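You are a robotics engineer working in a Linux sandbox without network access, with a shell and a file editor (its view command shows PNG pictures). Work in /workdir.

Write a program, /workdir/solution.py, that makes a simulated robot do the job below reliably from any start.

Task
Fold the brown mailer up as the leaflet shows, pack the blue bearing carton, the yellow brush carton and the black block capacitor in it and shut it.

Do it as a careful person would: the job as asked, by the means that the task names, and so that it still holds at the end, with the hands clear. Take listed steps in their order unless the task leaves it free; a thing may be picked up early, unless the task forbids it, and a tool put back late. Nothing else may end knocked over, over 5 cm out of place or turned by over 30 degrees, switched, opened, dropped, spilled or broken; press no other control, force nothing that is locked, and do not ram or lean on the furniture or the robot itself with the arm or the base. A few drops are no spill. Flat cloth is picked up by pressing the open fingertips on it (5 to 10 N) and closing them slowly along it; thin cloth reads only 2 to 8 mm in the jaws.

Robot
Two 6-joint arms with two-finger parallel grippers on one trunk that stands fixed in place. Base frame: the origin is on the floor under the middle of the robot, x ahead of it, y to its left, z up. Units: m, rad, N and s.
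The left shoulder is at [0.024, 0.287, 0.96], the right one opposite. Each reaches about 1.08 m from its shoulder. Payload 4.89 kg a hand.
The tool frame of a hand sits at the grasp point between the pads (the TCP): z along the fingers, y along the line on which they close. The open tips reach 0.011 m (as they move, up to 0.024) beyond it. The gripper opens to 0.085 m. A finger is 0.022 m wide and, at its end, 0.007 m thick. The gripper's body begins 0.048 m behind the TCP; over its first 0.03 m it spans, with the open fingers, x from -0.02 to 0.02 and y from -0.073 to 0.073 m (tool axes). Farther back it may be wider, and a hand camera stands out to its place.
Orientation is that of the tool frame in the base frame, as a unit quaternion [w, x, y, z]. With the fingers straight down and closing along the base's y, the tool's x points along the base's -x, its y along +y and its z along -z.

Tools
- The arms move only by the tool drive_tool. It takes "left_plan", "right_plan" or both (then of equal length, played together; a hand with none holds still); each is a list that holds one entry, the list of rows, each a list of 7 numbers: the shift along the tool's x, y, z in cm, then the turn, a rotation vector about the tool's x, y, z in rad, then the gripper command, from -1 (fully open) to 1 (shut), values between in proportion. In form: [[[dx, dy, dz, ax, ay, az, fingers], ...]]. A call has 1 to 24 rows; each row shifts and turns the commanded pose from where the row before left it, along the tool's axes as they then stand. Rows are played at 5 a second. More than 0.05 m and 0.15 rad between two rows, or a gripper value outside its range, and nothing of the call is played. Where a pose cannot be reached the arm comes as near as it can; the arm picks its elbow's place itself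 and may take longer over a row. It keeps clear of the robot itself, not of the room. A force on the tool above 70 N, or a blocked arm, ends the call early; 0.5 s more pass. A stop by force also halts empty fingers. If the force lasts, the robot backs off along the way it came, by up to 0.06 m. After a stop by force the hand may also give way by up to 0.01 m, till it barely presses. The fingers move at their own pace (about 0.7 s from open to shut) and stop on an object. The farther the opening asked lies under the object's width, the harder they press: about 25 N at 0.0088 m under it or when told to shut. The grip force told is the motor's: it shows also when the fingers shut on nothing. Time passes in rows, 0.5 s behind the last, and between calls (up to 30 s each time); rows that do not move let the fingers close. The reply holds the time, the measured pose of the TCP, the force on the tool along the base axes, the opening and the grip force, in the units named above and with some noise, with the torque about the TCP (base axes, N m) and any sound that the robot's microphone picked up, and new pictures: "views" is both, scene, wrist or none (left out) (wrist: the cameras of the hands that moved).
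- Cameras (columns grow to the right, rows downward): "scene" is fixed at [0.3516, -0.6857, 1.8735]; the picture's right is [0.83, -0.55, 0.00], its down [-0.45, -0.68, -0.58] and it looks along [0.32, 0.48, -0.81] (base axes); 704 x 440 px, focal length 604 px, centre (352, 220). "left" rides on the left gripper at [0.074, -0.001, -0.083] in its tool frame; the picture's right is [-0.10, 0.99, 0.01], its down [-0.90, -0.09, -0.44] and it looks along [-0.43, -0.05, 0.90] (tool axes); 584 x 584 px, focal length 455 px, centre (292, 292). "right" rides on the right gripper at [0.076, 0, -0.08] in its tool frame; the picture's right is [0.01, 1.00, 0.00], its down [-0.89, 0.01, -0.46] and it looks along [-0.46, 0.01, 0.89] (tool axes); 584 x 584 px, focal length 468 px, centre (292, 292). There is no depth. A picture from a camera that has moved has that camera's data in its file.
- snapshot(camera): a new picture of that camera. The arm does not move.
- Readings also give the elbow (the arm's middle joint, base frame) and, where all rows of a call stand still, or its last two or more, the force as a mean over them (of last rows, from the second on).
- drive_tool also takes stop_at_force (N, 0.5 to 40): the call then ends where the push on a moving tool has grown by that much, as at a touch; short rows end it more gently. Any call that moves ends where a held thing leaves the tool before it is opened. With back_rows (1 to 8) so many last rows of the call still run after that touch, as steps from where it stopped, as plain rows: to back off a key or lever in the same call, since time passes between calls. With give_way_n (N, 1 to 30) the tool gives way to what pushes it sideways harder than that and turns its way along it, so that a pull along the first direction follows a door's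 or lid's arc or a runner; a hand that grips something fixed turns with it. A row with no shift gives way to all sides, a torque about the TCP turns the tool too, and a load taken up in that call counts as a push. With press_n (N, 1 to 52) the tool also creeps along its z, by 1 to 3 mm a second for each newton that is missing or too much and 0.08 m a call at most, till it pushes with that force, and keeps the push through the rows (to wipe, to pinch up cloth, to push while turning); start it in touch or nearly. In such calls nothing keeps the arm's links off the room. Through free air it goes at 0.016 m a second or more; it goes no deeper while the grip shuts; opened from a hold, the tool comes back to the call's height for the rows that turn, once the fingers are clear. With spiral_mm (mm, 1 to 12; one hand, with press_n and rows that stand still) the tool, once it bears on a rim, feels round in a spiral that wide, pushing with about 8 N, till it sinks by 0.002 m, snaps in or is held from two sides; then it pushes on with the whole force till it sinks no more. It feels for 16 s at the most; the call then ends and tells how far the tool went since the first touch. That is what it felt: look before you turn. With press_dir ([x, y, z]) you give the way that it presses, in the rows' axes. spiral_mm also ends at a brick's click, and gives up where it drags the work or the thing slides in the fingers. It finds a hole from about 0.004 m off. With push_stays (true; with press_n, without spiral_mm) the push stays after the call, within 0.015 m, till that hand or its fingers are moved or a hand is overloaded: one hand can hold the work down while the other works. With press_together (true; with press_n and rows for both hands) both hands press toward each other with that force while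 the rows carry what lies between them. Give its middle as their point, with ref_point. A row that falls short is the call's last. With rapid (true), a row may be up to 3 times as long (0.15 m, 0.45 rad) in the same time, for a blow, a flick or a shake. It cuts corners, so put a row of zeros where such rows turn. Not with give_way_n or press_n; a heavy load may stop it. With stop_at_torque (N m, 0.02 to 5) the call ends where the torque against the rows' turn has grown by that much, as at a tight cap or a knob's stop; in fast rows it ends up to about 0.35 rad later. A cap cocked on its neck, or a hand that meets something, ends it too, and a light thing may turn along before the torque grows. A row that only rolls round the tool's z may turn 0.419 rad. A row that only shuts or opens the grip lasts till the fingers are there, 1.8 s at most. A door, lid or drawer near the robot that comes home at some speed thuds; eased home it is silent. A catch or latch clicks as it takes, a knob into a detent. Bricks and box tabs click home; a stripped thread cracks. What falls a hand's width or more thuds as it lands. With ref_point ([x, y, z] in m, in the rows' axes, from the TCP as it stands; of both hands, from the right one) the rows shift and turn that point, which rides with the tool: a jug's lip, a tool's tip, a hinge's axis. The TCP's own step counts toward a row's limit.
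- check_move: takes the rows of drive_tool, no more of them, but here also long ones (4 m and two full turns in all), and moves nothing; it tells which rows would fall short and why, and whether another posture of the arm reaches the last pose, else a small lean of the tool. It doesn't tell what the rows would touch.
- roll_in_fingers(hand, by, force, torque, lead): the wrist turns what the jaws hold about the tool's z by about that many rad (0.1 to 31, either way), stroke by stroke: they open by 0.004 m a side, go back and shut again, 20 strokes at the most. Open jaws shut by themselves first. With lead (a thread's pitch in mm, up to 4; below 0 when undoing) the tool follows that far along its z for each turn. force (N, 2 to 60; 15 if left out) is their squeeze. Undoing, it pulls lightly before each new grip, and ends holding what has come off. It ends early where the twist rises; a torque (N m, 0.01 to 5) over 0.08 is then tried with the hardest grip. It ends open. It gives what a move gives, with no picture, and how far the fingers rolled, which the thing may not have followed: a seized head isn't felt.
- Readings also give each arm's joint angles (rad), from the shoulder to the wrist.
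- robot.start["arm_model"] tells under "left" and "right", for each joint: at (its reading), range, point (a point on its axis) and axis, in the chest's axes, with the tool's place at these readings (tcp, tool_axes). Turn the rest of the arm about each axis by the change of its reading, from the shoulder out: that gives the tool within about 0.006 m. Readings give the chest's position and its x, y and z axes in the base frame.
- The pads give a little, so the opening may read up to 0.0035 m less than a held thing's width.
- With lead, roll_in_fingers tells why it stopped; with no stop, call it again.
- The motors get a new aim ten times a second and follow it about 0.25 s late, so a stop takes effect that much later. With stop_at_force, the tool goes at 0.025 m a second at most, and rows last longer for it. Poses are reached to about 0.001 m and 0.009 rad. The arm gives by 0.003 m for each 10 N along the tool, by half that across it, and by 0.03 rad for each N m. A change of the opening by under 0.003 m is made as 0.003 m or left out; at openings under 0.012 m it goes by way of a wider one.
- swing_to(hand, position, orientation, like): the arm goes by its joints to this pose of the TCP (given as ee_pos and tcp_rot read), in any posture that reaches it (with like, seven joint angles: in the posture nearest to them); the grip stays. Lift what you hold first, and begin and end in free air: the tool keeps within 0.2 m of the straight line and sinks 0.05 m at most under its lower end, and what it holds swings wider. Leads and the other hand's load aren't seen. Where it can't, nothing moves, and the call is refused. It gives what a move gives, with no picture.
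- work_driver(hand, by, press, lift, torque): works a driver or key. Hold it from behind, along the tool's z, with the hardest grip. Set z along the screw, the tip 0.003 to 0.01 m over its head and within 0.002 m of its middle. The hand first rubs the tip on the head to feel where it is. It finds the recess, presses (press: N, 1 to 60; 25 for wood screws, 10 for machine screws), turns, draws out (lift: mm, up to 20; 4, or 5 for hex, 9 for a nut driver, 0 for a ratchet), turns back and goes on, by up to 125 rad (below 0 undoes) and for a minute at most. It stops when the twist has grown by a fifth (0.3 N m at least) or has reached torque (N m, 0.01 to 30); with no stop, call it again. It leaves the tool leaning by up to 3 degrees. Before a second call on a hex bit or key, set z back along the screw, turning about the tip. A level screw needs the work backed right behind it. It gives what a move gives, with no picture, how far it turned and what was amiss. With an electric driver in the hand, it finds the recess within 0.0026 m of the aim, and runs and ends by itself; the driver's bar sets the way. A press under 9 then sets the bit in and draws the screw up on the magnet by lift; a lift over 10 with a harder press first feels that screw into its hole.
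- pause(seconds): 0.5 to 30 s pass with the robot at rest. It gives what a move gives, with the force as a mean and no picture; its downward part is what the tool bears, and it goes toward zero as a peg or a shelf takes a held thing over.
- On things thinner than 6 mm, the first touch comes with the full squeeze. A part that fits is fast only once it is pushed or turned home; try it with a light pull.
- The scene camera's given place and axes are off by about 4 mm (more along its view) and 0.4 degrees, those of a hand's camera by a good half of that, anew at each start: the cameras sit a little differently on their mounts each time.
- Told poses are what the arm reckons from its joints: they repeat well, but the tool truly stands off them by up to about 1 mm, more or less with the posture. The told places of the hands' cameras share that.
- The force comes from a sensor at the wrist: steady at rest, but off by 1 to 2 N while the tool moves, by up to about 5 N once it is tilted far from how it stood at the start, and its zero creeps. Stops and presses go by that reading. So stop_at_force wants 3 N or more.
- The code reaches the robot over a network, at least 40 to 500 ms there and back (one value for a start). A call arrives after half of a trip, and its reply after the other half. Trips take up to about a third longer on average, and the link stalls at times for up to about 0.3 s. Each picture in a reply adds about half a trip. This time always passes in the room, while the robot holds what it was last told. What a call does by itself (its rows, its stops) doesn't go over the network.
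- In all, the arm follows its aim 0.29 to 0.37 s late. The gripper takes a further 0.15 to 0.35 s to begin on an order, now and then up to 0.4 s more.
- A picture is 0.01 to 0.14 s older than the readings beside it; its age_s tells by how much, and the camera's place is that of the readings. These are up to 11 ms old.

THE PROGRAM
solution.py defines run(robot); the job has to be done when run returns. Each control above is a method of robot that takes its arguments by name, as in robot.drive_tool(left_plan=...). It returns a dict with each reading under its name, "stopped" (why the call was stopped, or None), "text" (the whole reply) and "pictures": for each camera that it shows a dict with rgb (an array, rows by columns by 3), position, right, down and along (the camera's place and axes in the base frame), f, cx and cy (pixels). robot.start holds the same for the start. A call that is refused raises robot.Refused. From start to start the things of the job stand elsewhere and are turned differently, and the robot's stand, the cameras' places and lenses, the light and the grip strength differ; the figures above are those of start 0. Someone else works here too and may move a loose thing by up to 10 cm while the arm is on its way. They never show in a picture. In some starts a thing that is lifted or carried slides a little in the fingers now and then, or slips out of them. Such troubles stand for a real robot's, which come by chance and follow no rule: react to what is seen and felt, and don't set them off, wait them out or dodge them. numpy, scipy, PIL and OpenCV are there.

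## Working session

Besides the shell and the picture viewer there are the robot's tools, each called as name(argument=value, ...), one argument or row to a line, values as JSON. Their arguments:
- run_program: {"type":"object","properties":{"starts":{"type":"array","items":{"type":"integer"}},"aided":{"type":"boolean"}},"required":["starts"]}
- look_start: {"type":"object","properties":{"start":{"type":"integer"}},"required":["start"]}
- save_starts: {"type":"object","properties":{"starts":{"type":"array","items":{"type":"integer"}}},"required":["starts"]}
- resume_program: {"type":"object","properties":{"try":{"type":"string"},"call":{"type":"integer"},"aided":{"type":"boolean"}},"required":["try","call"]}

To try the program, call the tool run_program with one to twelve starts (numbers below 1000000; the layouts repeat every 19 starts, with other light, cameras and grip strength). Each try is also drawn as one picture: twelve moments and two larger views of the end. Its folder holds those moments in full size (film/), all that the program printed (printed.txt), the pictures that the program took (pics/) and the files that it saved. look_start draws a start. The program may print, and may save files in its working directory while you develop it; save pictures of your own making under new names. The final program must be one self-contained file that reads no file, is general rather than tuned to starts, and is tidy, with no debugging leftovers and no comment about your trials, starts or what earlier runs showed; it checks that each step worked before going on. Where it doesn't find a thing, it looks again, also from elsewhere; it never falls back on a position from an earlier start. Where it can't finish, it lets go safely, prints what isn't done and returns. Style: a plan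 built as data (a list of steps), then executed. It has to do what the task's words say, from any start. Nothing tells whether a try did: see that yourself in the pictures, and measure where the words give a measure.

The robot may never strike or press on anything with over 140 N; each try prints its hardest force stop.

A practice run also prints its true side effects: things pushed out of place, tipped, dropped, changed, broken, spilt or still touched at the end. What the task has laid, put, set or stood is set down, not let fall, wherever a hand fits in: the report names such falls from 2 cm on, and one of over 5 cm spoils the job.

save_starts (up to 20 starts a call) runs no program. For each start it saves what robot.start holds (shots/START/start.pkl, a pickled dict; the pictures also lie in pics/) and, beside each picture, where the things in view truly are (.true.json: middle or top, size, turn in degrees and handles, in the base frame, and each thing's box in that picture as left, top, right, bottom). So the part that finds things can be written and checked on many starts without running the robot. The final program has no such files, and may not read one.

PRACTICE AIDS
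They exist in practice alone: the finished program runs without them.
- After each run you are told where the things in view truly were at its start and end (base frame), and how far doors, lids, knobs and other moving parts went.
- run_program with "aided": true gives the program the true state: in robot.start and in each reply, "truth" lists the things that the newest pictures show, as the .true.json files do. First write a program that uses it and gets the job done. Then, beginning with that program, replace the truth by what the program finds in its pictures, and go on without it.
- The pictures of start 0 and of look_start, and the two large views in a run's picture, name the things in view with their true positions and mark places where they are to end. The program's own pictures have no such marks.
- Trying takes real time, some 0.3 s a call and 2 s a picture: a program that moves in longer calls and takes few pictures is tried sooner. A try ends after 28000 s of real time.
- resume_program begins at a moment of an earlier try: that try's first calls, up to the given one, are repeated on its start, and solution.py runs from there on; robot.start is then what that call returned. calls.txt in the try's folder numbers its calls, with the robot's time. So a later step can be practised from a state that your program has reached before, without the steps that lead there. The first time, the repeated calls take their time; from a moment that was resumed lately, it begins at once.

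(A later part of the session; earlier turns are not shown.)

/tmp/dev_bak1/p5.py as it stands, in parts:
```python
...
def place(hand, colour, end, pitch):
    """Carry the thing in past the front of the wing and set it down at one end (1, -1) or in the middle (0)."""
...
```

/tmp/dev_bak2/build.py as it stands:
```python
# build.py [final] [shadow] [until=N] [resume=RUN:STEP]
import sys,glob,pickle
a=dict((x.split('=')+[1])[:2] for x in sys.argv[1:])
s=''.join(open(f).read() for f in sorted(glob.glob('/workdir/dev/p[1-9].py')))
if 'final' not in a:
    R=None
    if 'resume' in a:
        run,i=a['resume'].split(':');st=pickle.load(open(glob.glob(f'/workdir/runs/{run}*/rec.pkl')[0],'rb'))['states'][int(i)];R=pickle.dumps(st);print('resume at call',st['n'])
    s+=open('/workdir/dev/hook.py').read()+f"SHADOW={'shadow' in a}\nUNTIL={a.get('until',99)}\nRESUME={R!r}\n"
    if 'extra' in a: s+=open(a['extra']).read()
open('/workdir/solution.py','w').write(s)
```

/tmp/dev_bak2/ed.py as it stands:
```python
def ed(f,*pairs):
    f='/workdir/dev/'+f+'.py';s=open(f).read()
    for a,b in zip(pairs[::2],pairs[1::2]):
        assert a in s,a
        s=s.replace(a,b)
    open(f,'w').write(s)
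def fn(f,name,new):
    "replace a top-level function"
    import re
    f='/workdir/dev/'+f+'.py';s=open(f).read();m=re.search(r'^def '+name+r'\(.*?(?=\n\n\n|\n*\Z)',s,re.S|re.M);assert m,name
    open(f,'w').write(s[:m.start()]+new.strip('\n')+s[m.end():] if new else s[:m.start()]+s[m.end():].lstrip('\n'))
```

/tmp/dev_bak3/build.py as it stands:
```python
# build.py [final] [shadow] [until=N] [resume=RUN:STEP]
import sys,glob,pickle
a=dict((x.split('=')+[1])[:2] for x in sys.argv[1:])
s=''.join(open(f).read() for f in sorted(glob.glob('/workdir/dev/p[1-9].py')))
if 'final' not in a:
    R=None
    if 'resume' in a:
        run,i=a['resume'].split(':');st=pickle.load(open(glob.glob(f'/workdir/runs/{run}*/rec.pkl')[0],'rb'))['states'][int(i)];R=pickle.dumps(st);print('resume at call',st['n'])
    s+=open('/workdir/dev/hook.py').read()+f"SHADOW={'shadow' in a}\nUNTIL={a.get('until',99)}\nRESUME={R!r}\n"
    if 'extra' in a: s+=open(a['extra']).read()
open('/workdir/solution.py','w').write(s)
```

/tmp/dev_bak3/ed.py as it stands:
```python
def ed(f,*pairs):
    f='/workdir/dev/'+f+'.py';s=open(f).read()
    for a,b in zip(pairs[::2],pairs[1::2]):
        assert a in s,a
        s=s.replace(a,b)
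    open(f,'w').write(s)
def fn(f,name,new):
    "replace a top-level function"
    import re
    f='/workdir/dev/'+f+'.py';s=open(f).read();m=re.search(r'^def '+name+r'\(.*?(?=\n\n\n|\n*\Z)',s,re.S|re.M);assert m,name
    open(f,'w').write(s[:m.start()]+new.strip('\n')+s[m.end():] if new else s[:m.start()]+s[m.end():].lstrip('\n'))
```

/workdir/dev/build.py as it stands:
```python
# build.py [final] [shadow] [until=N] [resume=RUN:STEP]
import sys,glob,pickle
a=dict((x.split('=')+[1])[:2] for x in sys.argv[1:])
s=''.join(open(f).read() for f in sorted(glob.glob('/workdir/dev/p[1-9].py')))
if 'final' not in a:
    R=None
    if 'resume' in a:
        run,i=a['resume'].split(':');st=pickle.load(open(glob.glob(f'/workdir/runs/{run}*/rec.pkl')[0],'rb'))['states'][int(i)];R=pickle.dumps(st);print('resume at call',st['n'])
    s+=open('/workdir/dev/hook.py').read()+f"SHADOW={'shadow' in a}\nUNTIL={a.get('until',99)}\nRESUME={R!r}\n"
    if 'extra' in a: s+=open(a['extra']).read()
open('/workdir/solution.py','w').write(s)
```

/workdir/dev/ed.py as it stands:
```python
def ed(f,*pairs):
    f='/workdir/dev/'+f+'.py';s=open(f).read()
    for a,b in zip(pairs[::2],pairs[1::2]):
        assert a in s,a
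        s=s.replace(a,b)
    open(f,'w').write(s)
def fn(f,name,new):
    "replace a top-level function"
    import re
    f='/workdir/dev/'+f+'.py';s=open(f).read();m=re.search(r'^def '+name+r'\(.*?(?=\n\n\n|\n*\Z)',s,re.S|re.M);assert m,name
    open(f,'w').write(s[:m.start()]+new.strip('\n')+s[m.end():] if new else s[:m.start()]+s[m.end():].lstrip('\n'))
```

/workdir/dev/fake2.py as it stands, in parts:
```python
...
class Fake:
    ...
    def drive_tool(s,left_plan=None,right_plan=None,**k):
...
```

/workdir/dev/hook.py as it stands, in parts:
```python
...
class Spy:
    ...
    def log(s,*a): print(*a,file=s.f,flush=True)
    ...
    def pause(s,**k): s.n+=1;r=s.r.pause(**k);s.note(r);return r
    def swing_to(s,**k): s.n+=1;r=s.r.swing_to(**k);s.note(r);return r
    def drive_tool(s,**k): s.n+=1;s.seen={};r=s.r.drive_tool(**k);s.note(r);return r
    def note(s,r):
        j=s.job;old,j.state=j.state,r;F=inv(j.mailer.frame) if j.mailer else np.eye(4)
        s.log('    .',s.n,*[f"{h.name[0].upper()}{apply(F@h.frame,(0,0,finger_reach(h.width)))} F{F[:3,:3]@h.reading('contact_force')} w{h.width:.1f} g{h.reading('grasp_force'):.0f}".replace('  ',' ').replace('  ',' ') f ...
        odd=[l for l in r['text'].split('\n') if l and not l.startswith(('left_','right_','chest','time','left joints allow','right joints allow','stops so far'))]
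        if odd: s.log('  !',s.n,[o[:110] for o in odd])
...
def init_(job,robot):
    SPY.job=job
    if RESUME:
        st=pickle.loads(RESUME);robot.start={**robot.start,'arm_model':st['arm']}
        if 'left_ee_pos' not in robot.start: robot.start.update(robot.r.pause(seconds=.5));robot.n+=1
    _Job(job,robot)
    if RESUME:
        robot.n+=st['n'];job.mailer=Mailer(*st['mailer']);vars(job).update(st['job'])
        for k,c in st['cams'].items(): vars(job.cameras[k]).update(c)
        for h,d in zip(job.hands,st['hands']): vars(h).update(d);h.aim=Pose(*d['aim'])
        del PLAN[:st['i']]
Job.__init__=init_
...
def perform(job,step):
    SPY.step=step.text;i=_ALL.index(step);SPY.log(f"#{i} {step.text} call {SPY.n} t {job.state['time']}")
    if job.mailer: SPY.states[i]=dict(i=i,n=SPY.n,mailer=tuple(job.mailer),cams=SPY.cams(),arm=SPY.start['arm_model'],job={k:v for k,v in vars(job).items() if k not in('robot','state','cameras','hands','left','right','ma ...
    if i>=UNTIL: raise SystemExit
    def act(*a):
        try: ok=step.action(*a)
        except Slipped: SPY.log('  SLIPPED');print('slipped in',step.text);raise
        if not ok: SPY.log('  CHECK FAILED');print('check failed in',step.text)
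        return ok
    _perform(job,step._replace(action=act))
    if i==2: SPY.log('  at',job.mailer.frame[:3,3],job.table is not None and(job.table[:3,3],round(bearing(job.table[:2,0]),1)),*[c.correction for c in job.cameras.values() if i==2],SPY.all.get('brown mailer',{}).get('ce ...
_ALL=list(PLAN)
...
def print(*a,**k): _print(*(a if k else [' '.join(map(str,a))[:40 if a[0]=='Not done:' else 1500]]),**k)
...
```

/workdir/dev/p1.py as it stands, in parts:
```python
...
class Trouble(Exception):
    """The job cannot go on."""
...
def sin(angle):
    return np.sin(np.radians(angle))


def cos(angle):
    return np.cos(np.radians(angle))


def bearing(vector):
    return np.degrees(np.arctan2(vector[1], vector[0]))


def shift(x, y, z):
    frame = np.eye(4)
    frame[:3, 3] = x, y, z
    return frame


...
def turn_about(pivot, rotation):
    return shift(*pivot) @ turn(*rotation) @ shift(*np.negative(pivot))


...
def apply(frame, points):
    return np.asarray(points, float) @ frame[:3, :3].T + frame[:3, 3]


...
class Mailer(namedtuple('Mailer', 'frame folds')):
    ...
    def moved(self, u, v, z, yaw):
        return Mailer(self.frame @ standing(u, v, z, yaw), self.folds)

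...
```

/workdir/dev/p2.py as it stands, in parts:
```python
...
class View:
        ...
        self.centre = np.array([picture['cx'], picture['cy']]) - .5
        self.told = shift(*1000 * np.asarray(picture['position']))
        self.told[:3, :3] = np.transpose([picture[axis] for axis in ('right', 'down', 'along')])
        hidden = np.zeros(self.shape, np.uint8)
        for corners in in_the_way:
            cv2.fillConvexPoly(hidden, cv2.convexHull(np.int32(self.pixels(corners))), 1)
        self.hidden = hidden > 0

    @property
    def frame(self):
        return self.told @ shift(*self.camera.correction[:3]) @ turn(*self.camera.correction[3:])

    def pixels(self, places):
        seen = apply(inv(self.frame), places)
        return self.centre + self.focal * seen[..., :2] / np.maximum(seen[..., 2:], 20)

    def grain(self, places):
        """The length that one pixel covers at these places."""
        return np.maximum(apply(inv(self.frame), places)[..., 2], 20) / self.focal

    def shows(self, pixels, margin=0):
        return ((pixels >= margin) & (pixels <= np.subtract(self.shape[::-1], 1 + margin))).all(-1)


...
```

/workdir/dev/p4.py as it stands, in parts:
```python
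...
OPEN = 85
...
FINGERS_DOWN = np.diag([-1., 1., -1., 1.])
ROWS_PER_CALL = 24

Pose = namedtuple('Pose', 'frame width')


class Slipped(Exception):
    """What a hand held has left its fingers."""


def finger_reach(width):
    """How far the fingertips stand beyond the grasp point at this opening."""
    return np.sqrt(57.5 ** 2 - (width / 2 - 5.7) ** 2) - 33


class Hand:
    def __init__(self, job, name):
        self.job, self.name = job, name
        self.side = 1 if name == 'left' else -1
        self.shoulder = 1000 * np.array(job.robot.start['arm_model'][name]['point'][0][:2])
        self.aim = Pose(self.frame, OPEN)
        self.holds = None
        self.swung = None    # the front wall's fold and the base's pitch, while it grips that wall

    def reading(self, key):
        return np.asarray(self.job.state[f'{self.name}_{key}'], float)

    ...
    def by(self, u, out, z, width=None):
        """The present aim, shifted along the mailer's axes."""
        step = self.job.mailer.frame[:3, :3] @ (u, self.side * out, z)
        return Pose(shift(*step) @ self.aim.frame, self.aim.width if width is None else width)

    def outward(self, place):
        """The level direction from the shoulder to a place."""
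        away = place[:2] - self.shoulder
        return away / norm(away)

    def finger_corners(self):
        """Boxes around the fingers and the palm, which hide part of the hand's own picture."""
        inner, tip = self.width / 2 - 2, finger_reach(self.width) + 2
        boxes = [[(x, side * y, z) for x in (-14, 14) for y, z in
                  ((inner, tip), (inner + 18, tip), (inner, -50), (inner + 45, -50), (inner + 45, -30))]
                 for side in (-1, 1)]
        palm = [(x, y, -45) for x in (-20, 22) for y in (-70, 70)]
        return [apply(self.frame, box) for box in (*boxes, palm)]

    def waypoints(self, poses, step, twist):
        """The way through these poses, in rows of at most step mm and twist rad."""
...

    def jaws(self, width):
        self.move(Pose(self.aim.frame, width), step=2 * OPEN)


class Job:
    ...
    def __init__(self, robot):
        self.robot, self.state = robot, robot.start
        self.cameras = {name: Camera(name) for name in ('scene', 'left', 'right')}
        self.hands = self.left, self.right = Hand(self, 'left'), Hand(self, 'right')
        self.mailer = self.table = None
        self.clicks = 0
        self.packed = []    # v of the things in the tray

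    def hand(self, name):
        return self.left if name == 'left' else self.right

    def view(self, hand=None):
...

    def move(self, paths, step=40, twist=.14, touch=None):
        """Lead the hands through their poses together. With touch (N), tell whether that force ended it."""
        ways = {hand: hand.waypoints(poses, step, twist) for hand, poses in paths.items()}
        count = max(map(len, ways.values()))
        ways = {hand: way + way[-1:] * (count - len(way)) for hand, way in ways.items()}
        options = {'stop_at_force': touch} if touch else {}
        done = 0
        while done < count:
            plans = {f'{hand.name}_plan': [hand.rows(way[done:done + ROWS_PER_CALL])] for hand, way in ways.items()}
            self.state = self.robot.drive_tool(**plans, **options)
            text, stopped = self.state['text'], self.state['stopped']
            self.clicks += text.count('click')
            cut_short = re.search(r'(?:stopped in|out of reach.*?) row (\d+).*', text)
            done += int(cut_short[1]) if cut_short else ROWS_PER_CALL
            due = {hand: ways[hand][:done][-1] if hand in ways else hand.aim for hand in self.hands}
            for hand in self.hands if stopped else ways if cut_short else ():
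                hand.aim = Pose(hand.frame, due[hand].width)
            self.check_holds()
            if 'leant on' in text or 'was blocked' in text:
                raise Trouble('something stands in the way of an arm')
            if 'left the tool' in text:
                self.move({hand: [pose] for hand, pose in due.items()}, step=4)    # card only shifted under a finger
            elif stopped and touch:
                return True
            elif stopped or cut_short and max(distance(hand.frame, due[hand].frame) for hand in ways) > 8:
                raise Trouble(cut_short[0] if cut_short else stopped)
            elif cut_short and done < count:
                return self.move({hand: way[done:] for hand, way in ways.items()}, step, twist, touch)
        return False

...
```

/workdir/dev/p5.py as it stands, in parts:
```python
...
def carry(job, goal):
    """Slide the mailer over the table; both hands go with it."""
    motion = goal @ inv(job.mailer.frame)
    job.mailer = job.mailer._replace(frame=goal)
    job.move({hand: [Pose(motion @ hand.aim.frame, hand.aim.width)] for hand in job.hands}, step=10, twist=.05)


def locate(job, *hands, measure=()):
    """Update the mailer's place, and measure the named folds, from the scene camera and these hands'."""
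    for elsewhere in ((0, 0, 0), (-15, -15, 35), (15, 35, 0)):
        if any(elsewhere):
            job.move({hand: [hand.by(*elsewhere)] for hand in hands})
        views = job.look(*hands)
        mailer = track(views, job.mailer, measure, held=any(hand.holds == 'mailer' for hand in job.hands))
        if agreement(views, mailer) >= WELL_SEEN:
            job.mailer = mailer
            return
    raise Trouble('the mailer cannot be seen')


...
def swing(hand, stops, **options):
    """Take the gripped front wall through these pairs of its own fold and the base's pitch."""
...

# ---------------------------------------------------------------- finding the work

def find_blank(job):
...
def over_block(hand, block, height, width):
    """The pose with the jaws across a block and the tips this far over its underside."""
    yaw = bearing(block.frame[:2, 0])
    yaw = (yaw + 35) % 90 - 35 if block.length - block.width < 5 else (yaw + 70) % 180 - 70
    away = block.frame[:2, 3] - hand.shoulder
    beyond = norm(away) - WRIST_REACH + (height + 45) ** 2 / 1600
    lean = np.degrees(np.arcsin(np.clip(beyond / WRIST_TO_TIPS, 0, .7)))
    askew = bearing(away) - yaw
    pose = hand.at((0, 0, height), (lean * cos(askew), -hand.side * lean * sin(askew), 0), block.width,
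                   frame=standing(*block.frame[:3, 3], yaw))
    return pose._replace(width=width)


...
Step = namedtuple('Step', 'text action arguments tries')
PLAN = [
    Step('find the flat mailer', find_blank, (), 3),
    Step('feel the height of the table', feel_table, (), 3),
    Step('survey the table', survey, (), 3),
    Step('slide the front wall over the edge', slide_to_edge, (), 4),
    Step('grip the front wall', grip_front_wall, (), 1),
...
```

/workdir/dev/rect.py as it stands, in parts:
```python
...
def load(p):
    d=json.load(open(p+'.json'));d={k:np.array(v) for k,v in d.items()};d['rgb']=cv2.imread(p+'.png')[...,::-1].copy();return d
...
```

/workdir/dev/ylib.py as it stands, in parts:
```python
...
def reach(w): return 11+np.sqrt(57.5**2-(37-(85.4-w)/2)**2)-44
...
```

View /workdir/shots/3011/pics/000_scene.png

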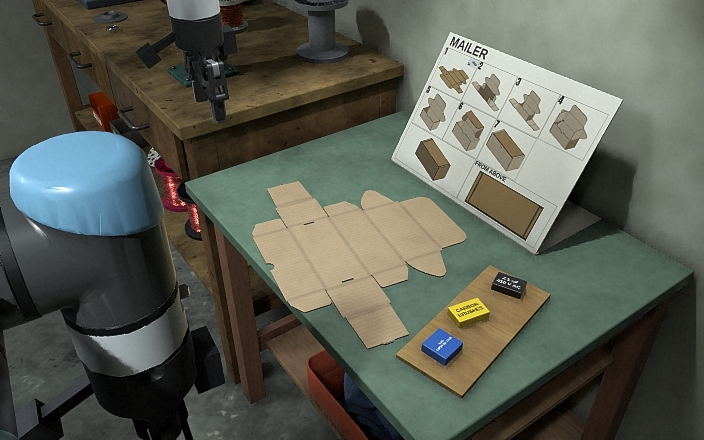

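```bash
cd /workdir && python3 - <<'E'
import sys;sys.path.insert(0,'dev')
from ed import *
ed('p4','''ROWS_PER_CALL = 24
''','''ROWS_PER_CALL = 24
UPPER_ARM, FOREARM = 425, 392
WRIST_ASIDE, WRIST_AHEAD, WRIST_TO_GRASP = 134, 100, 242
''','''class Slipped(Exception):''','''class Blocked(Trouble):
    """An arm has touched something in the room."""


class Slipped(Exception):''',
'''        self.shoulder = 1000 * np.array(job.robot.start['arm_model'][name]['point'][0][:2])
''','''        self.arm = job.robot.start['arm_model'][name]
        self.chest = 1000 * np.array(job.robot.start['chest position'])
        self.shoulder = self.chest + 1000 * np.array(self.arm['point'][0])
''',
'''    @property
    def grips_something(self):''','''    @property
    def joints(self):
        return np.degrees(self.reading('joint angles'))

    @property
    def backhanded(self):
        """Whether the shoulder is turned round, so that the arm reaches the table only at full stretch."""
        return abs(self.joints[0]) > 90

    @property
    def grips_something(self):''',
'''        away = place[:2] - self.shoulder
        return away / norm(away)
''','''        away = (place - self.shoulder)[:2]
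        return away / norm(away)

    def posed(self, joints):
        """The tool's frame at these joint angles."""
        frame = shift(*self.chest)
        for point, axis, change in zip(self.arm['point'], self.arm['axis'], joints - np.degrees(self.arm['at'])):
            frame = frame @ turn_about(1000 * np.array(point), change * np.array(axis))
        tool = shift(*1000 * np.array(self.arm['tcp']))
        tool[:3, :3] = np.transpose(self.arm['tool_axes'])
        return frame @ tool

    def overreach(self, frame):
        """How much too far out a tool frame lies for the arm; below 0 if it is too near."""
        wrist = apply(frame, (0, 0, -WRIST_TO_GRASP)) - self.shoulder
        aside = np.degrees(np.arcsin(min(1, WRIST_ASIDE / norm(wrist[:2]))))
        heading = bearing(wrist) + aside * np.sign(self.shoulder[1]) * (-1 if self.backhanded else 1)
        lean = bearing((-frame[2, 2], frame[:2, 2] @ (cos(heading), sin(heading))))
        out, up = norm(wrist[:2]) * cos(aside) - WRIST_AHEAD * cos(lean), wrist[2] - WRIST_AHEAD * sin(lean)
        farthest = np.sqrt(max(0, (UPPER_ARM + FOREARM - 3) ** 2 - up ** 2))
        nearest = UPPER_ARM + np.sqrt(max(0, FOREARM ** 2 - (up + 27) ** 2)) if self.backhanded else 0
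        return out - np.clip(out, nearest, farthest)

    def leant_into_reach(self, pose, near_work):
        """The pose, leant about the fingertips until the arm reaches it; close over the work it may not lean."""
        tips = apply(pose.frame, (0, 0, finger_reach(pose.width)))
        limit = np.clip((tips[2] - self.job.mailer.frame[2, 3] - 115) / 2, 0, 40) if near_work else 40
        lean, frame = 0, pose.frame
        for _ in range(8 if self.overreach(frame) else 0):
            lean = np.clip(lean + np.degrees(self.overreach(frame) / WRIST_TO_GRASP), -limit, limit)
            frame = turn_about(tips, (0, -lean, 0)) @ pose.frame
        return Pose(frame, pose.width)
''',
'''        self.mailer = self.table = None
''','''        self.lead, self.aid = self.right, self.left    # where either hand would do, the lead works and the aid holds
        self.mailer = self.table = None
''',
'''    def hand(self, name):
        return self.left if name == 'left' else self.right
''','''    @property
    def holds_mailer(self):
        return any(hand.holds == 'mailer' for hand in self.hands)

    def hand(self, name):
        return getattr(self, name)
''',
'''    def move(self, paths, step=40, twist=.14, touch=None):
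        """Lead the hands through their poses together. With touch (N), tell whether that force ended it."""
        ways = {hand: hand.waypoints(poses, step, twist) for hand, poses in paths.items()}
        count = max(map(len, ways.values()))
        ways = {hand: way + way[-1:] * (count - len(way)) for hand, way in ways.items()}
''','''    def reachable_ways(self, paths, step, twist):
        """Ways of equal length for the hands. Out of reach, a hand leans, or else the held mailer comes to it."""
        if self.aid.backhanded:
            paths = {hand: paths.get(hand, [hand.aim]) for hand in self.hands}
            step, twist = min(step, 12), min(twist, .05)
        ways = {hand: hand.waypoints(poses, step, twist) for hand, poses in paths.items()}
        reachable, slid = {hand: [] for hand in ways}, np.eye(4)
        for row in range(max(map(len, ways.values()))):
            poses = {hand: hand.leant_into_reach(moved(way[:row + 1][-1], slid), self.holds_mailer)
                     for hand, way in ways.items()}
            slide = np.eye(4)
            if self.aid.backhanded and self.holds_mailer:
                slide = self.aid.way_into_reach(poses[self.aid])
            slid = slide @ slid
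            for hand, pose in poses.items():
                reachable[hand].append(moved(pose, slide))
        self.mailer = self.mailer and self.mailer._replace(frame=slid @ self.mailer.frame)
        return reachable

    def move(self, paths, step=40, twist=.14, touch=None):
        """Lead the hands through their poses together. With touch (N), tell whether that force ended it."""
        ways = self.reachable_ways(paths, step, twist)
        count = max(map(len, ways.values()))
''',
'''            self.state = self.robot.drive_tool(**plans, **options)
''','''            backing_off = 'leant on' in self.state['text']
            self.state = self.robot.drive_tool(**plans, **options)
''',
'''            if 'leant on' in text or 'was blocked' in text:
                raise Trouble('something stands in the way of an arm')''','''            if 'leant on' in text and not backing_off or 'was blocked' in text:
                raise Blocked('something stands in the way of an arm')''',
'''    def finger_corners(self):''','''    def way_into_reach(self, pose):
        """The level shift that brings a pose within the arm's reach."""
        return shift(*-self.overreach(pose.frame) * self.outward(apply(pose.frame, (0, 0, -WRIST_TO_GRASP))), 0)

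    def finger_corners(self):''',
'''class Hand:''','''def moved(pose, motion):
    return Pose(motion @ pose.frame, pose.width)


class Hand:''',
'''    def jaws(self, width):''','''    def swing(self, joints):
        """Go to these joint angles, through free air."""
        frame = self.posed(joints)
        self.job.state = self.job.robot.swing_to(
            hand=self.name, position=(frame[:3, 3] / 1000).tolist(), like=np.radians(joints).tolist(),
            orientation=np.roll(Rotation.from_matrix(frame[:3, :3]).as_quat(), 1).tolist())
        self.aim = Pose(self.frame, self.aim.width)
        if self.job.state['stopped'] or 'leant on' in self.job.state['text']:
            raise Blocked('something stands in the way of an arm')

    def jaws(self, width):''')

ed('p5','''{hand: [Pose(motion @ hand.aim.frame, hand.aim.width)] for hand in job.hands}''','''{hand: [moved(hand.aim, motion)] for hand in job.hands}''',
"held=any(hand.holds == 'mailer' for hand in job.hands))","job.holds_mailer)",
'''# ---------------------------------------------------------------- finding the work
''','''# ---------------------------------------------------------------- getting the arms to the table

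def thread_elbow(hand):
    """With the arm folded, feel the elbow's way round the inner side of the shoulder; tell whether it got by."""
    def folded(lift, swivel=None, bend=157):
        swivel = np.interp(lift, (-6, -4, -2, 0, 4), (-40, -37, -27, -10, 12)) if swivel is None else swivel
        return Pose(hand.posed((swivel, lift, 0, bend, bend + lift, 90, 0)), OPEN)

    hand.move(folded(-22, hand.joints[0], 150), folded(-22, bend=150), folded(-9), step=15)
    try:
        for lift in np.arange(-9, 3, .15):
            hand.move(folded(lift))
    except Blocked:
        hand.move(folded(-22, bend=150), step=15)
        return False
    hand.move(folded(10), folded(15, 15, 100), step=15)
    return True


def turn_shoulder_round(hand):
    """Raise the forearm behind the shoulder, and bring the elbow forward over the trunk."""
    stops = (hand.joints, (-40, -70, 0, 140, 70, 90, 0), (-40, -70, 0, 70, 70, 90, 0), (-40, -35, 0, 30, 70, 60, 0),
             (-40, -35, 0, 30, 70, -60, 0), (-150, -35, 0, 30, 105, -90, 0), (-150, -85, 0, 50, 145, -90, 30))
    for start, end in zip(stops, stops[1:]):
        for joints in np.linspace(start, end, 6)[1:]:
            hand.swing(joints)


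def bring_elbows_forward(job):
    """An arm that is drawn far back has something standing beside it, which its elbow has to get past."""
    for hand in job.hands:
        if hand.joints[1] < -15 and not thread_elbow(hand):
            turn_shoulder_round(hand)
            job.lead, job.aid = hand.other, hand
    return not job.lead.backhanded


# ---------------------------------------------------------------- finding the work
''',
'''    Step('find the flat mailer\'''','''    Step('bring the elbows forward', bring_elbows_forward, (), 1),
    Step('find the flat mailer\'''',
"away = block.frame[:2, 3] - hand.shoulder","away = block.frame[:2, 3] - hand.shoulder[:2]")
ed('hook',"if i==2: SPY.log","if i==3: SPY.log","job.cameras.values() if i==2]","job.cameras.values()]","'left','right','mailer')}","'left','right','mailer','lead','aid')},lead=job.lead.name",
"        del PLAN[:st['i']]","        job.lead=job.hand(st['lead']);job.aid=job.lead.other\n        del PLAN[:st['i']]",
"r=s.r.swing_to(**k);s.note(r);return r","r=s.r.swing_to(**k);s.note(r);s.log('    joints',np.degrees(k['like']),np.degrees(r[k['hand']+'_joint angles']));return r")
E
python3 -c "
import pickle;s=pickle.load(open('shots/9/start.pkl','rb'));print(list(s))"; python3 dev/build.py until=4
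```

```text
['stopped', 'text', 'time', 'left_ee_pos', 'left_tcp_rot', 'left_contact_force', 'left_moment', 'left_width', 'left_grasp_force', 'left_joint angles', 'left_elbow', 'right_ee_pos', 'right_tcp_rot', 'right_contact_force', 'right_moment', 'right_width', 'right_grasp_force', 'right_joint angles', 'right_elbow', 'chest position', 'chest axes', 'pictures', 'arm_model']
```

run_program(
  starts=[3049],
  aided=true,
)

```text
start 3049: the program ran to its end; ended at 36 s after 30 calls; force stops 0; side effects: none; picture: runs/063_start3049/film.png
truly, at the start (base frame, m): brown mailer middle [0.753, 0.157, 0.74], turned -95.0 degrees; blue bearing carton middle [0.787, -0.146, 0.755], turned -163.0 degrees; brown mailer inside top [0.756, 0.157, 0.741], turned -95.0 degrees; yellow brush carton middle [0.866, -0.109, 0.754], turned -5.0 degrees; black block capacitor middle [0.965, -0.091, 0.754], turned -59.0 degrees; brown mailer front wall middle [0.676, 0.163, 0.74], turned to -0.0 degrees (shut 90.0, open 0.0); brown mailer left front ear middle [0.687, 0.276, 0.74], turned to -0.0 degrees (shut 90.0, open 0.0); brown mailer left outer wall middle [0.764, 0.29, 0.74], turned to -0.0 degrees (shut 90.0, open 0.0); brown mailer right front ear middle [0.668, 0.051, 0.74], turned to -0.0 degrees (shut 90.0, open 0.0); brown mailer left wall top middle [0.767, 0.329, 0.74], turned to -0.0 degrees (shut 90.0, open 0.0); brown mailer left inner wall middle [0.77, 0.367, 0.74], turned to -0.0 degrees (shut 90.0, open 0.0); brown mailer back wall middle [0.829, 0.15, 0.74], turned to -0.0 degrees (shut 90.0, open 0.0); brown mailer right outer wall middle [0.741, 0.023, 0.74], turned to -0.0 degrees (shut 90.0, open 0.0); brown mailer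 left back ear middle [0.837, 0.263, 0.74], turned to 0.0 degrees (shut 90.0, open 0.0); brown mailer right wall top middle [0.738, -0.015, 0.74], turned to -0.0 degrees (shut 90.0, open 0.0); brown mailer right back ear middle [0.818, 0.038, 0.74], turned to 0.0 degrees (shut 90.0, open 0.0)
truly, at the end (base frame, m): brown mailer middle [0.753, 0.157, 0.74], turned -95.0 degrees; blue bearing carton middle [0.787, -0.146, 0.755], turned -163.0 degrees; brown mailer inside top [0.756, 0.157, 0.741], turned -95.0 degrees; yellow brush carton middle [0.866, -0.109, 0.754], turned -5.0 degrees; black block capacitor middle [0.965, -0.091, 0.754], turned -59.0 degrees; brown mailer front wall middle [0.676, 0.163, 0.74], turned to -0.0 degrees (shut 90.0, open 0.0); brown mailer left front ear middle [0.687, 0.276, 0.74], turned to -0.0 degrees (shut 90.0, open 0.0); brown mailer left outer wall middle [0.764, 0.29, 0.74], turned to -0.0 degrees (shut 90.0, open 0.0); brown mailer right front ear middle [0.668, 0.051, 0.74], turned to -0.0 degrees (shut 90.0, open 0.0); brown mailer left wall top middle [0.767, 0.329, 0.74], turned to -0.0 degrees (shut 90.0, open 0.0); brown mailer left inner wall middle [0.77, 0.367, 0.74], turned to -0.0 degrees (shut 90.0, open 0.0); brown mailer back wall middle [0.829, 0.15, 0.74], turned to -0.0 degrees (shut 90.0, open 0.0); brown mailer right outer wall middle [0.741, 0.023, 0.74], turned to -0.0 degrees (shut 90.0, open 0.0); brown mailer left back ear middle [0.837, 0.263, 0.74], turned to 0.0 degrees (shut 90.0, open 0.0); brown mailer right wall top middle [0.738, -0.015, 0.74], turned to -0.0 degrees (shut 90.0, open 0.0); brown mailer right back ear middle [0.818, 0.038, 0.74], turned to 0.0 degrees (shut 90.0, open 0.0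)
truly, parts that move: brown mailer front wall turns from 90 (shut) to 0 (open) degrees: -0 at the start, -0 to -0 on the way, -0 at the end; brown mailer left front ear turns from 90 (shut) to 0 (open) degrees: -0 at the start, -0 to -0 on the way, -0 at the end; brown mailer left outer wall turns from 90 (shut) to 0 (open) degrees: -0 at the start, -0 to -0 on the way, -0 at the end; brown mailer right front ear turns from 90 (shut) to 0 (open) degrees: -0 at the start, -0 to -0 on the way, -0 at the end; brown mailer left wall top turns from 90 (shut) to 0 (open) degrees: -0 at the start, -0 to -0 on the way, -0 at the end; brown mailer left inner wall turns from 90 (shut) to 0 (open) degrees: -0 at the start, -0 to -0 on the way, -0 at the end; brown mailer back wall turns from 90 (shut) to 0 (open) degrees: -0 at the start, -0 to -0 on the way, -0 at the end; brown mailer right outer wall turns from 90 (shut) to 0 (open) degrees: -0 at the start, -0 to -0 on the way, -0 at the end
Stopped at "bring the elbows forward": it found no way there; nothing moved.
Not done: bring the elbows forward; find
```

```bash
cd /workdir && ls && wc -l dev/p*.py && tail -60 runs/063_start3049/log.txt
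```

```text
dev
pics
runs
shots
solution.py
start0
Run 058 probe: fan = cylinder R~235 zc 1406; layout 9 corner (68,-457), rim normal (.6,.8) => 38 mm from axis; layout 3 rim face 54 mm from axis, normal (.57,.82) => try passing at j1=-35.
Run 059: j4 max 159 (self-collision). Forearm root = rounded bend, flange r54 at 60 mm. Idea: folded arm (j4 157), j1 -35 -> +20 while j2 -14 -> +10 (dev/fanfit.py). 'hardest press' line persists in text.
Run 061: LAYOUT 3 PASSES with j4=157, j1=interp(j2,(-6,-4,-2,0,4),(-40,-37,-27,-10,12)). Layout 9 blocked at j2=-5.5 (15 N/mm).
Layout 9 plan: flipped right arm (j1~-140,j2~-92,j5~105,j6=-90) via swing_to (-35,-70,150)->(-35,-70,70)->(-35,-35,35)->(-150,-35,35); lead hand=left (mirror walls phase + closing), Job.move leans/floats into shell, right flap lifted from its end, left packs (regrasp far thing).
  164 dev/p1.py
  232 dev/p2.py
  166 dev/p3.py
  270 dev/p4.py
  760 dev/p5.py
   17 dev/pan.py
 1609 total
#0 bring the elbows forward call 0 t 0.0
    . 1 L[ 610.3 213.9 1029.9] F[-0.1 0.1 0. ] w85.2 g0 R[ 287.2 -322.4 859.5] F[-0.1 0.3 0.2] w85.2 g0
    . 2 L[ 610.5 213.9 1029.8] F[ 0.1 0.2 -0.1] w85.2 g0 R[ 331.4 -472.8 794.1] F[ 0.4 -0.1 0.5] w85.2 g0
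    . 3 L[ 610.5 213.9 1029.8] F[ 0. 0.2 -0.3] w85.2 g0 R[ 331.3 -472.7 794.2] F[ 0.3 -0.2 0.5] w85.2 g0
    . 4 L[ 610.4 213.9 1029.8] F[-0.1 0. -0.3] w85.2 g0 R[ 331.3 -472.7 794.2] F[0.4 0. 0.2] w85.2 g0
    . 5 L[ 610.5 213.8 1029.8] F[ 0. 0. -0.3] w85.2 g0 R[ 331.4 -472.7 793.2] F[ 0.4 -0.1 0.2] w85.2 g0
    . 6 L[ 610.5 213.9 1029.8] F[-0.1 -0.1 -0.2] w85.2 g0 R[ 332. -473. 793.2] F[-0.1 0. 0.3] w85.2 g0
    . 7 L[ 610.4 213.9 1029.8] F[-0.2 0. -0.2] w85.2 g0 R[ 332.2 -473.1 792.2] F[-0.3 0.3 0.4] w85.2 g0
    . 8 L[ 610.4 213.9 1029.8] F[-0.2 0.1 -0.2] w85.2 g0 R[ 332.2 -473.2 792.5] F[-0.2 0.2 0.4] w85.2 g0
    . 9 L[ 610.4 213.9 1029.8] F[ 0.2 0.1 -0.2] w85.2 g0 R[ 332.2 -473.1 791.5] F[-0.4 0.2 0.5] w85.2 g0
    . 10 L[ 610.4 213.9 1029.8] F[ 0. 0. -0.3] w85.2 g0 R[ 332.2 -473.1 791.5] F[-0.4 0.5 0.7] w85.2 g0
    . 11 L[ 610.4 213.9 1029.8] F[-0.3 0.2 -0.3] w85.2 g0 R[ 333.1 -473.5 790.7] F[-0.2 0. 0.3] w85.2 g0
    . 12 L[ 610.4 213.9 1029.8] F[ 0. 0. -0.4] w85.2 g0 R[ 332.9 -473.5 790.8] F[-0.3 -0.1 0.3] w85.2 g0
    . 13 L[ 610.4 213.8 1029.8] F[-0.3 0.2 -0.4] w85.2 g0 R[ 332.9 -473.2 789.8] F[ 0.2 -0.1 0.2] w85.2 g0
    . 14 L[ 610.4 213.9 1029.8] F[-0.2 0.1 -0.3] w85.2 g0 R[ 332.8 -473.2 789.8] F[ 0.2 -0.2 0.2] w85.2 g0
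    . 15 L[ 610.5 213.8 1029.8] F[-0.1 0.1 -0.5] w85.2 g0 R[ 333.3 -474.6 789.8] F[0. 0.3 0.1] w85.2 g0
    . 16 L[ 610.5 213.8 1029.8] F[-0.1 -0.2 -0.5] w85.2 g0 R[ 333.5 -474.6 788.8] F[0.2 0.3 0.6] w85.2 g0
    . 17 L[ 610.4 213.9 1029.8] F[-0.3 0.2 -0.3] w85.2 g0 R[ 333.4 -474.6 788.8] F[0.2 0.3 0.6] w85.2 g0
    . 18 L[ 610.4 213.9 1029.8] F[-0.2 0. -0.4] w85.2 g0 R[ 333.2 -474.6 787.8] F[0.3 0.4 0.4] w85.2 g0
    . 19 L[ 610.4 213.9 1029.8] F[-0.1 0.2 -0.3] w85.2 g0 R[ 333.2 -474.7 787.8] F[0.1 0.3 0.3] w85.2 g0
    . 20 L[ 610.4 213.9 1029.8] F[-0.4 0.1 -0.5] w85.2 g0 R[ 333.2 -474.7 787.8] F[0.1 0.5 0.2] w85.2 g0
    . 21 L[ 610.4 213.9 1029.8] F[-0.3 0.2 -0.3] w85.2 g0 R[ 334.4 -475. 786.8] F[-0.1 0.4 0.3] w85.2 g0
    . 22 L[ 610.4 213.9 1029.8] F[-0.1 0.1 -0.3] w85.2 g0 R[ 334.4 -475. 786.8] F[0. 0.4 0.4] w85.2 g0
    . 23 L[ 610.4 213.9 1029.8] F[-0.4 0. -0.4] w85.2 g0 R[ 334.4 -475.1 785.9] F[0. 0.3 0.2] w85.2 g0
    . 24 L[ 610.5 213.9 1029.8] F[-0.4 0.1 -0.6] w85.2 g0 R[ 334.9 -474. 785.7] F[0.2 0. 0.4] w85.2 g0
    . 25 L[ 610.4 213.9 1029.8] F[-0.1 0.4 -0.2] w85.2 g0 R[ 335. -472.9 785.9] F[0.2 0.1 0.1] w85.2 g0
    . 26 L[ 609.7 214.4 1030. ] F[-0.5 0.4 0. ] w85.2 g0 R[ 335.5 -471.8 785.8] F[0.2 0. 0.2] w85.2 g0
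  ! 26 ['the right forearm leant on something, up to 24 N']
    . 27 L[ 610.4 213.9 1029.9] F[ 0. 0.2 -0.2] w85.2 g0 R[ 337. -477.5 858.9] F[ 0.3 0.4 -0.9] w85.2 g0
  ! 27 ['the right forearm leant on something, up to 25 N']
    . 28 L[ 610.5 214. 1029.9] F[-0.3 0.5 -0.4] w85.2 g0 R[ 320.8 -464.2 894.2] F[ 0.4 -0.2 -0.2] w85.2 g0
    joints [-40.  -31.5   0.  148.  116.4  90.    0. ] [-40.  -31.6   0.  148.1 116.4  90.    0. ]
    . 29 L[ 610.5 214. 1029.9] F[ 0. 0.5 -0.1] w85.2 g0 R[ 298.6 -445. 926.3] F[ 0.4 -0.2 -0.2] w85.2 g0
    joints [-40.  -41.1   0.  146.  104.8  90.    0. ] [-40.  -41.2   0.  146.  104.8  90.    0.1]
END 30 36.3
```

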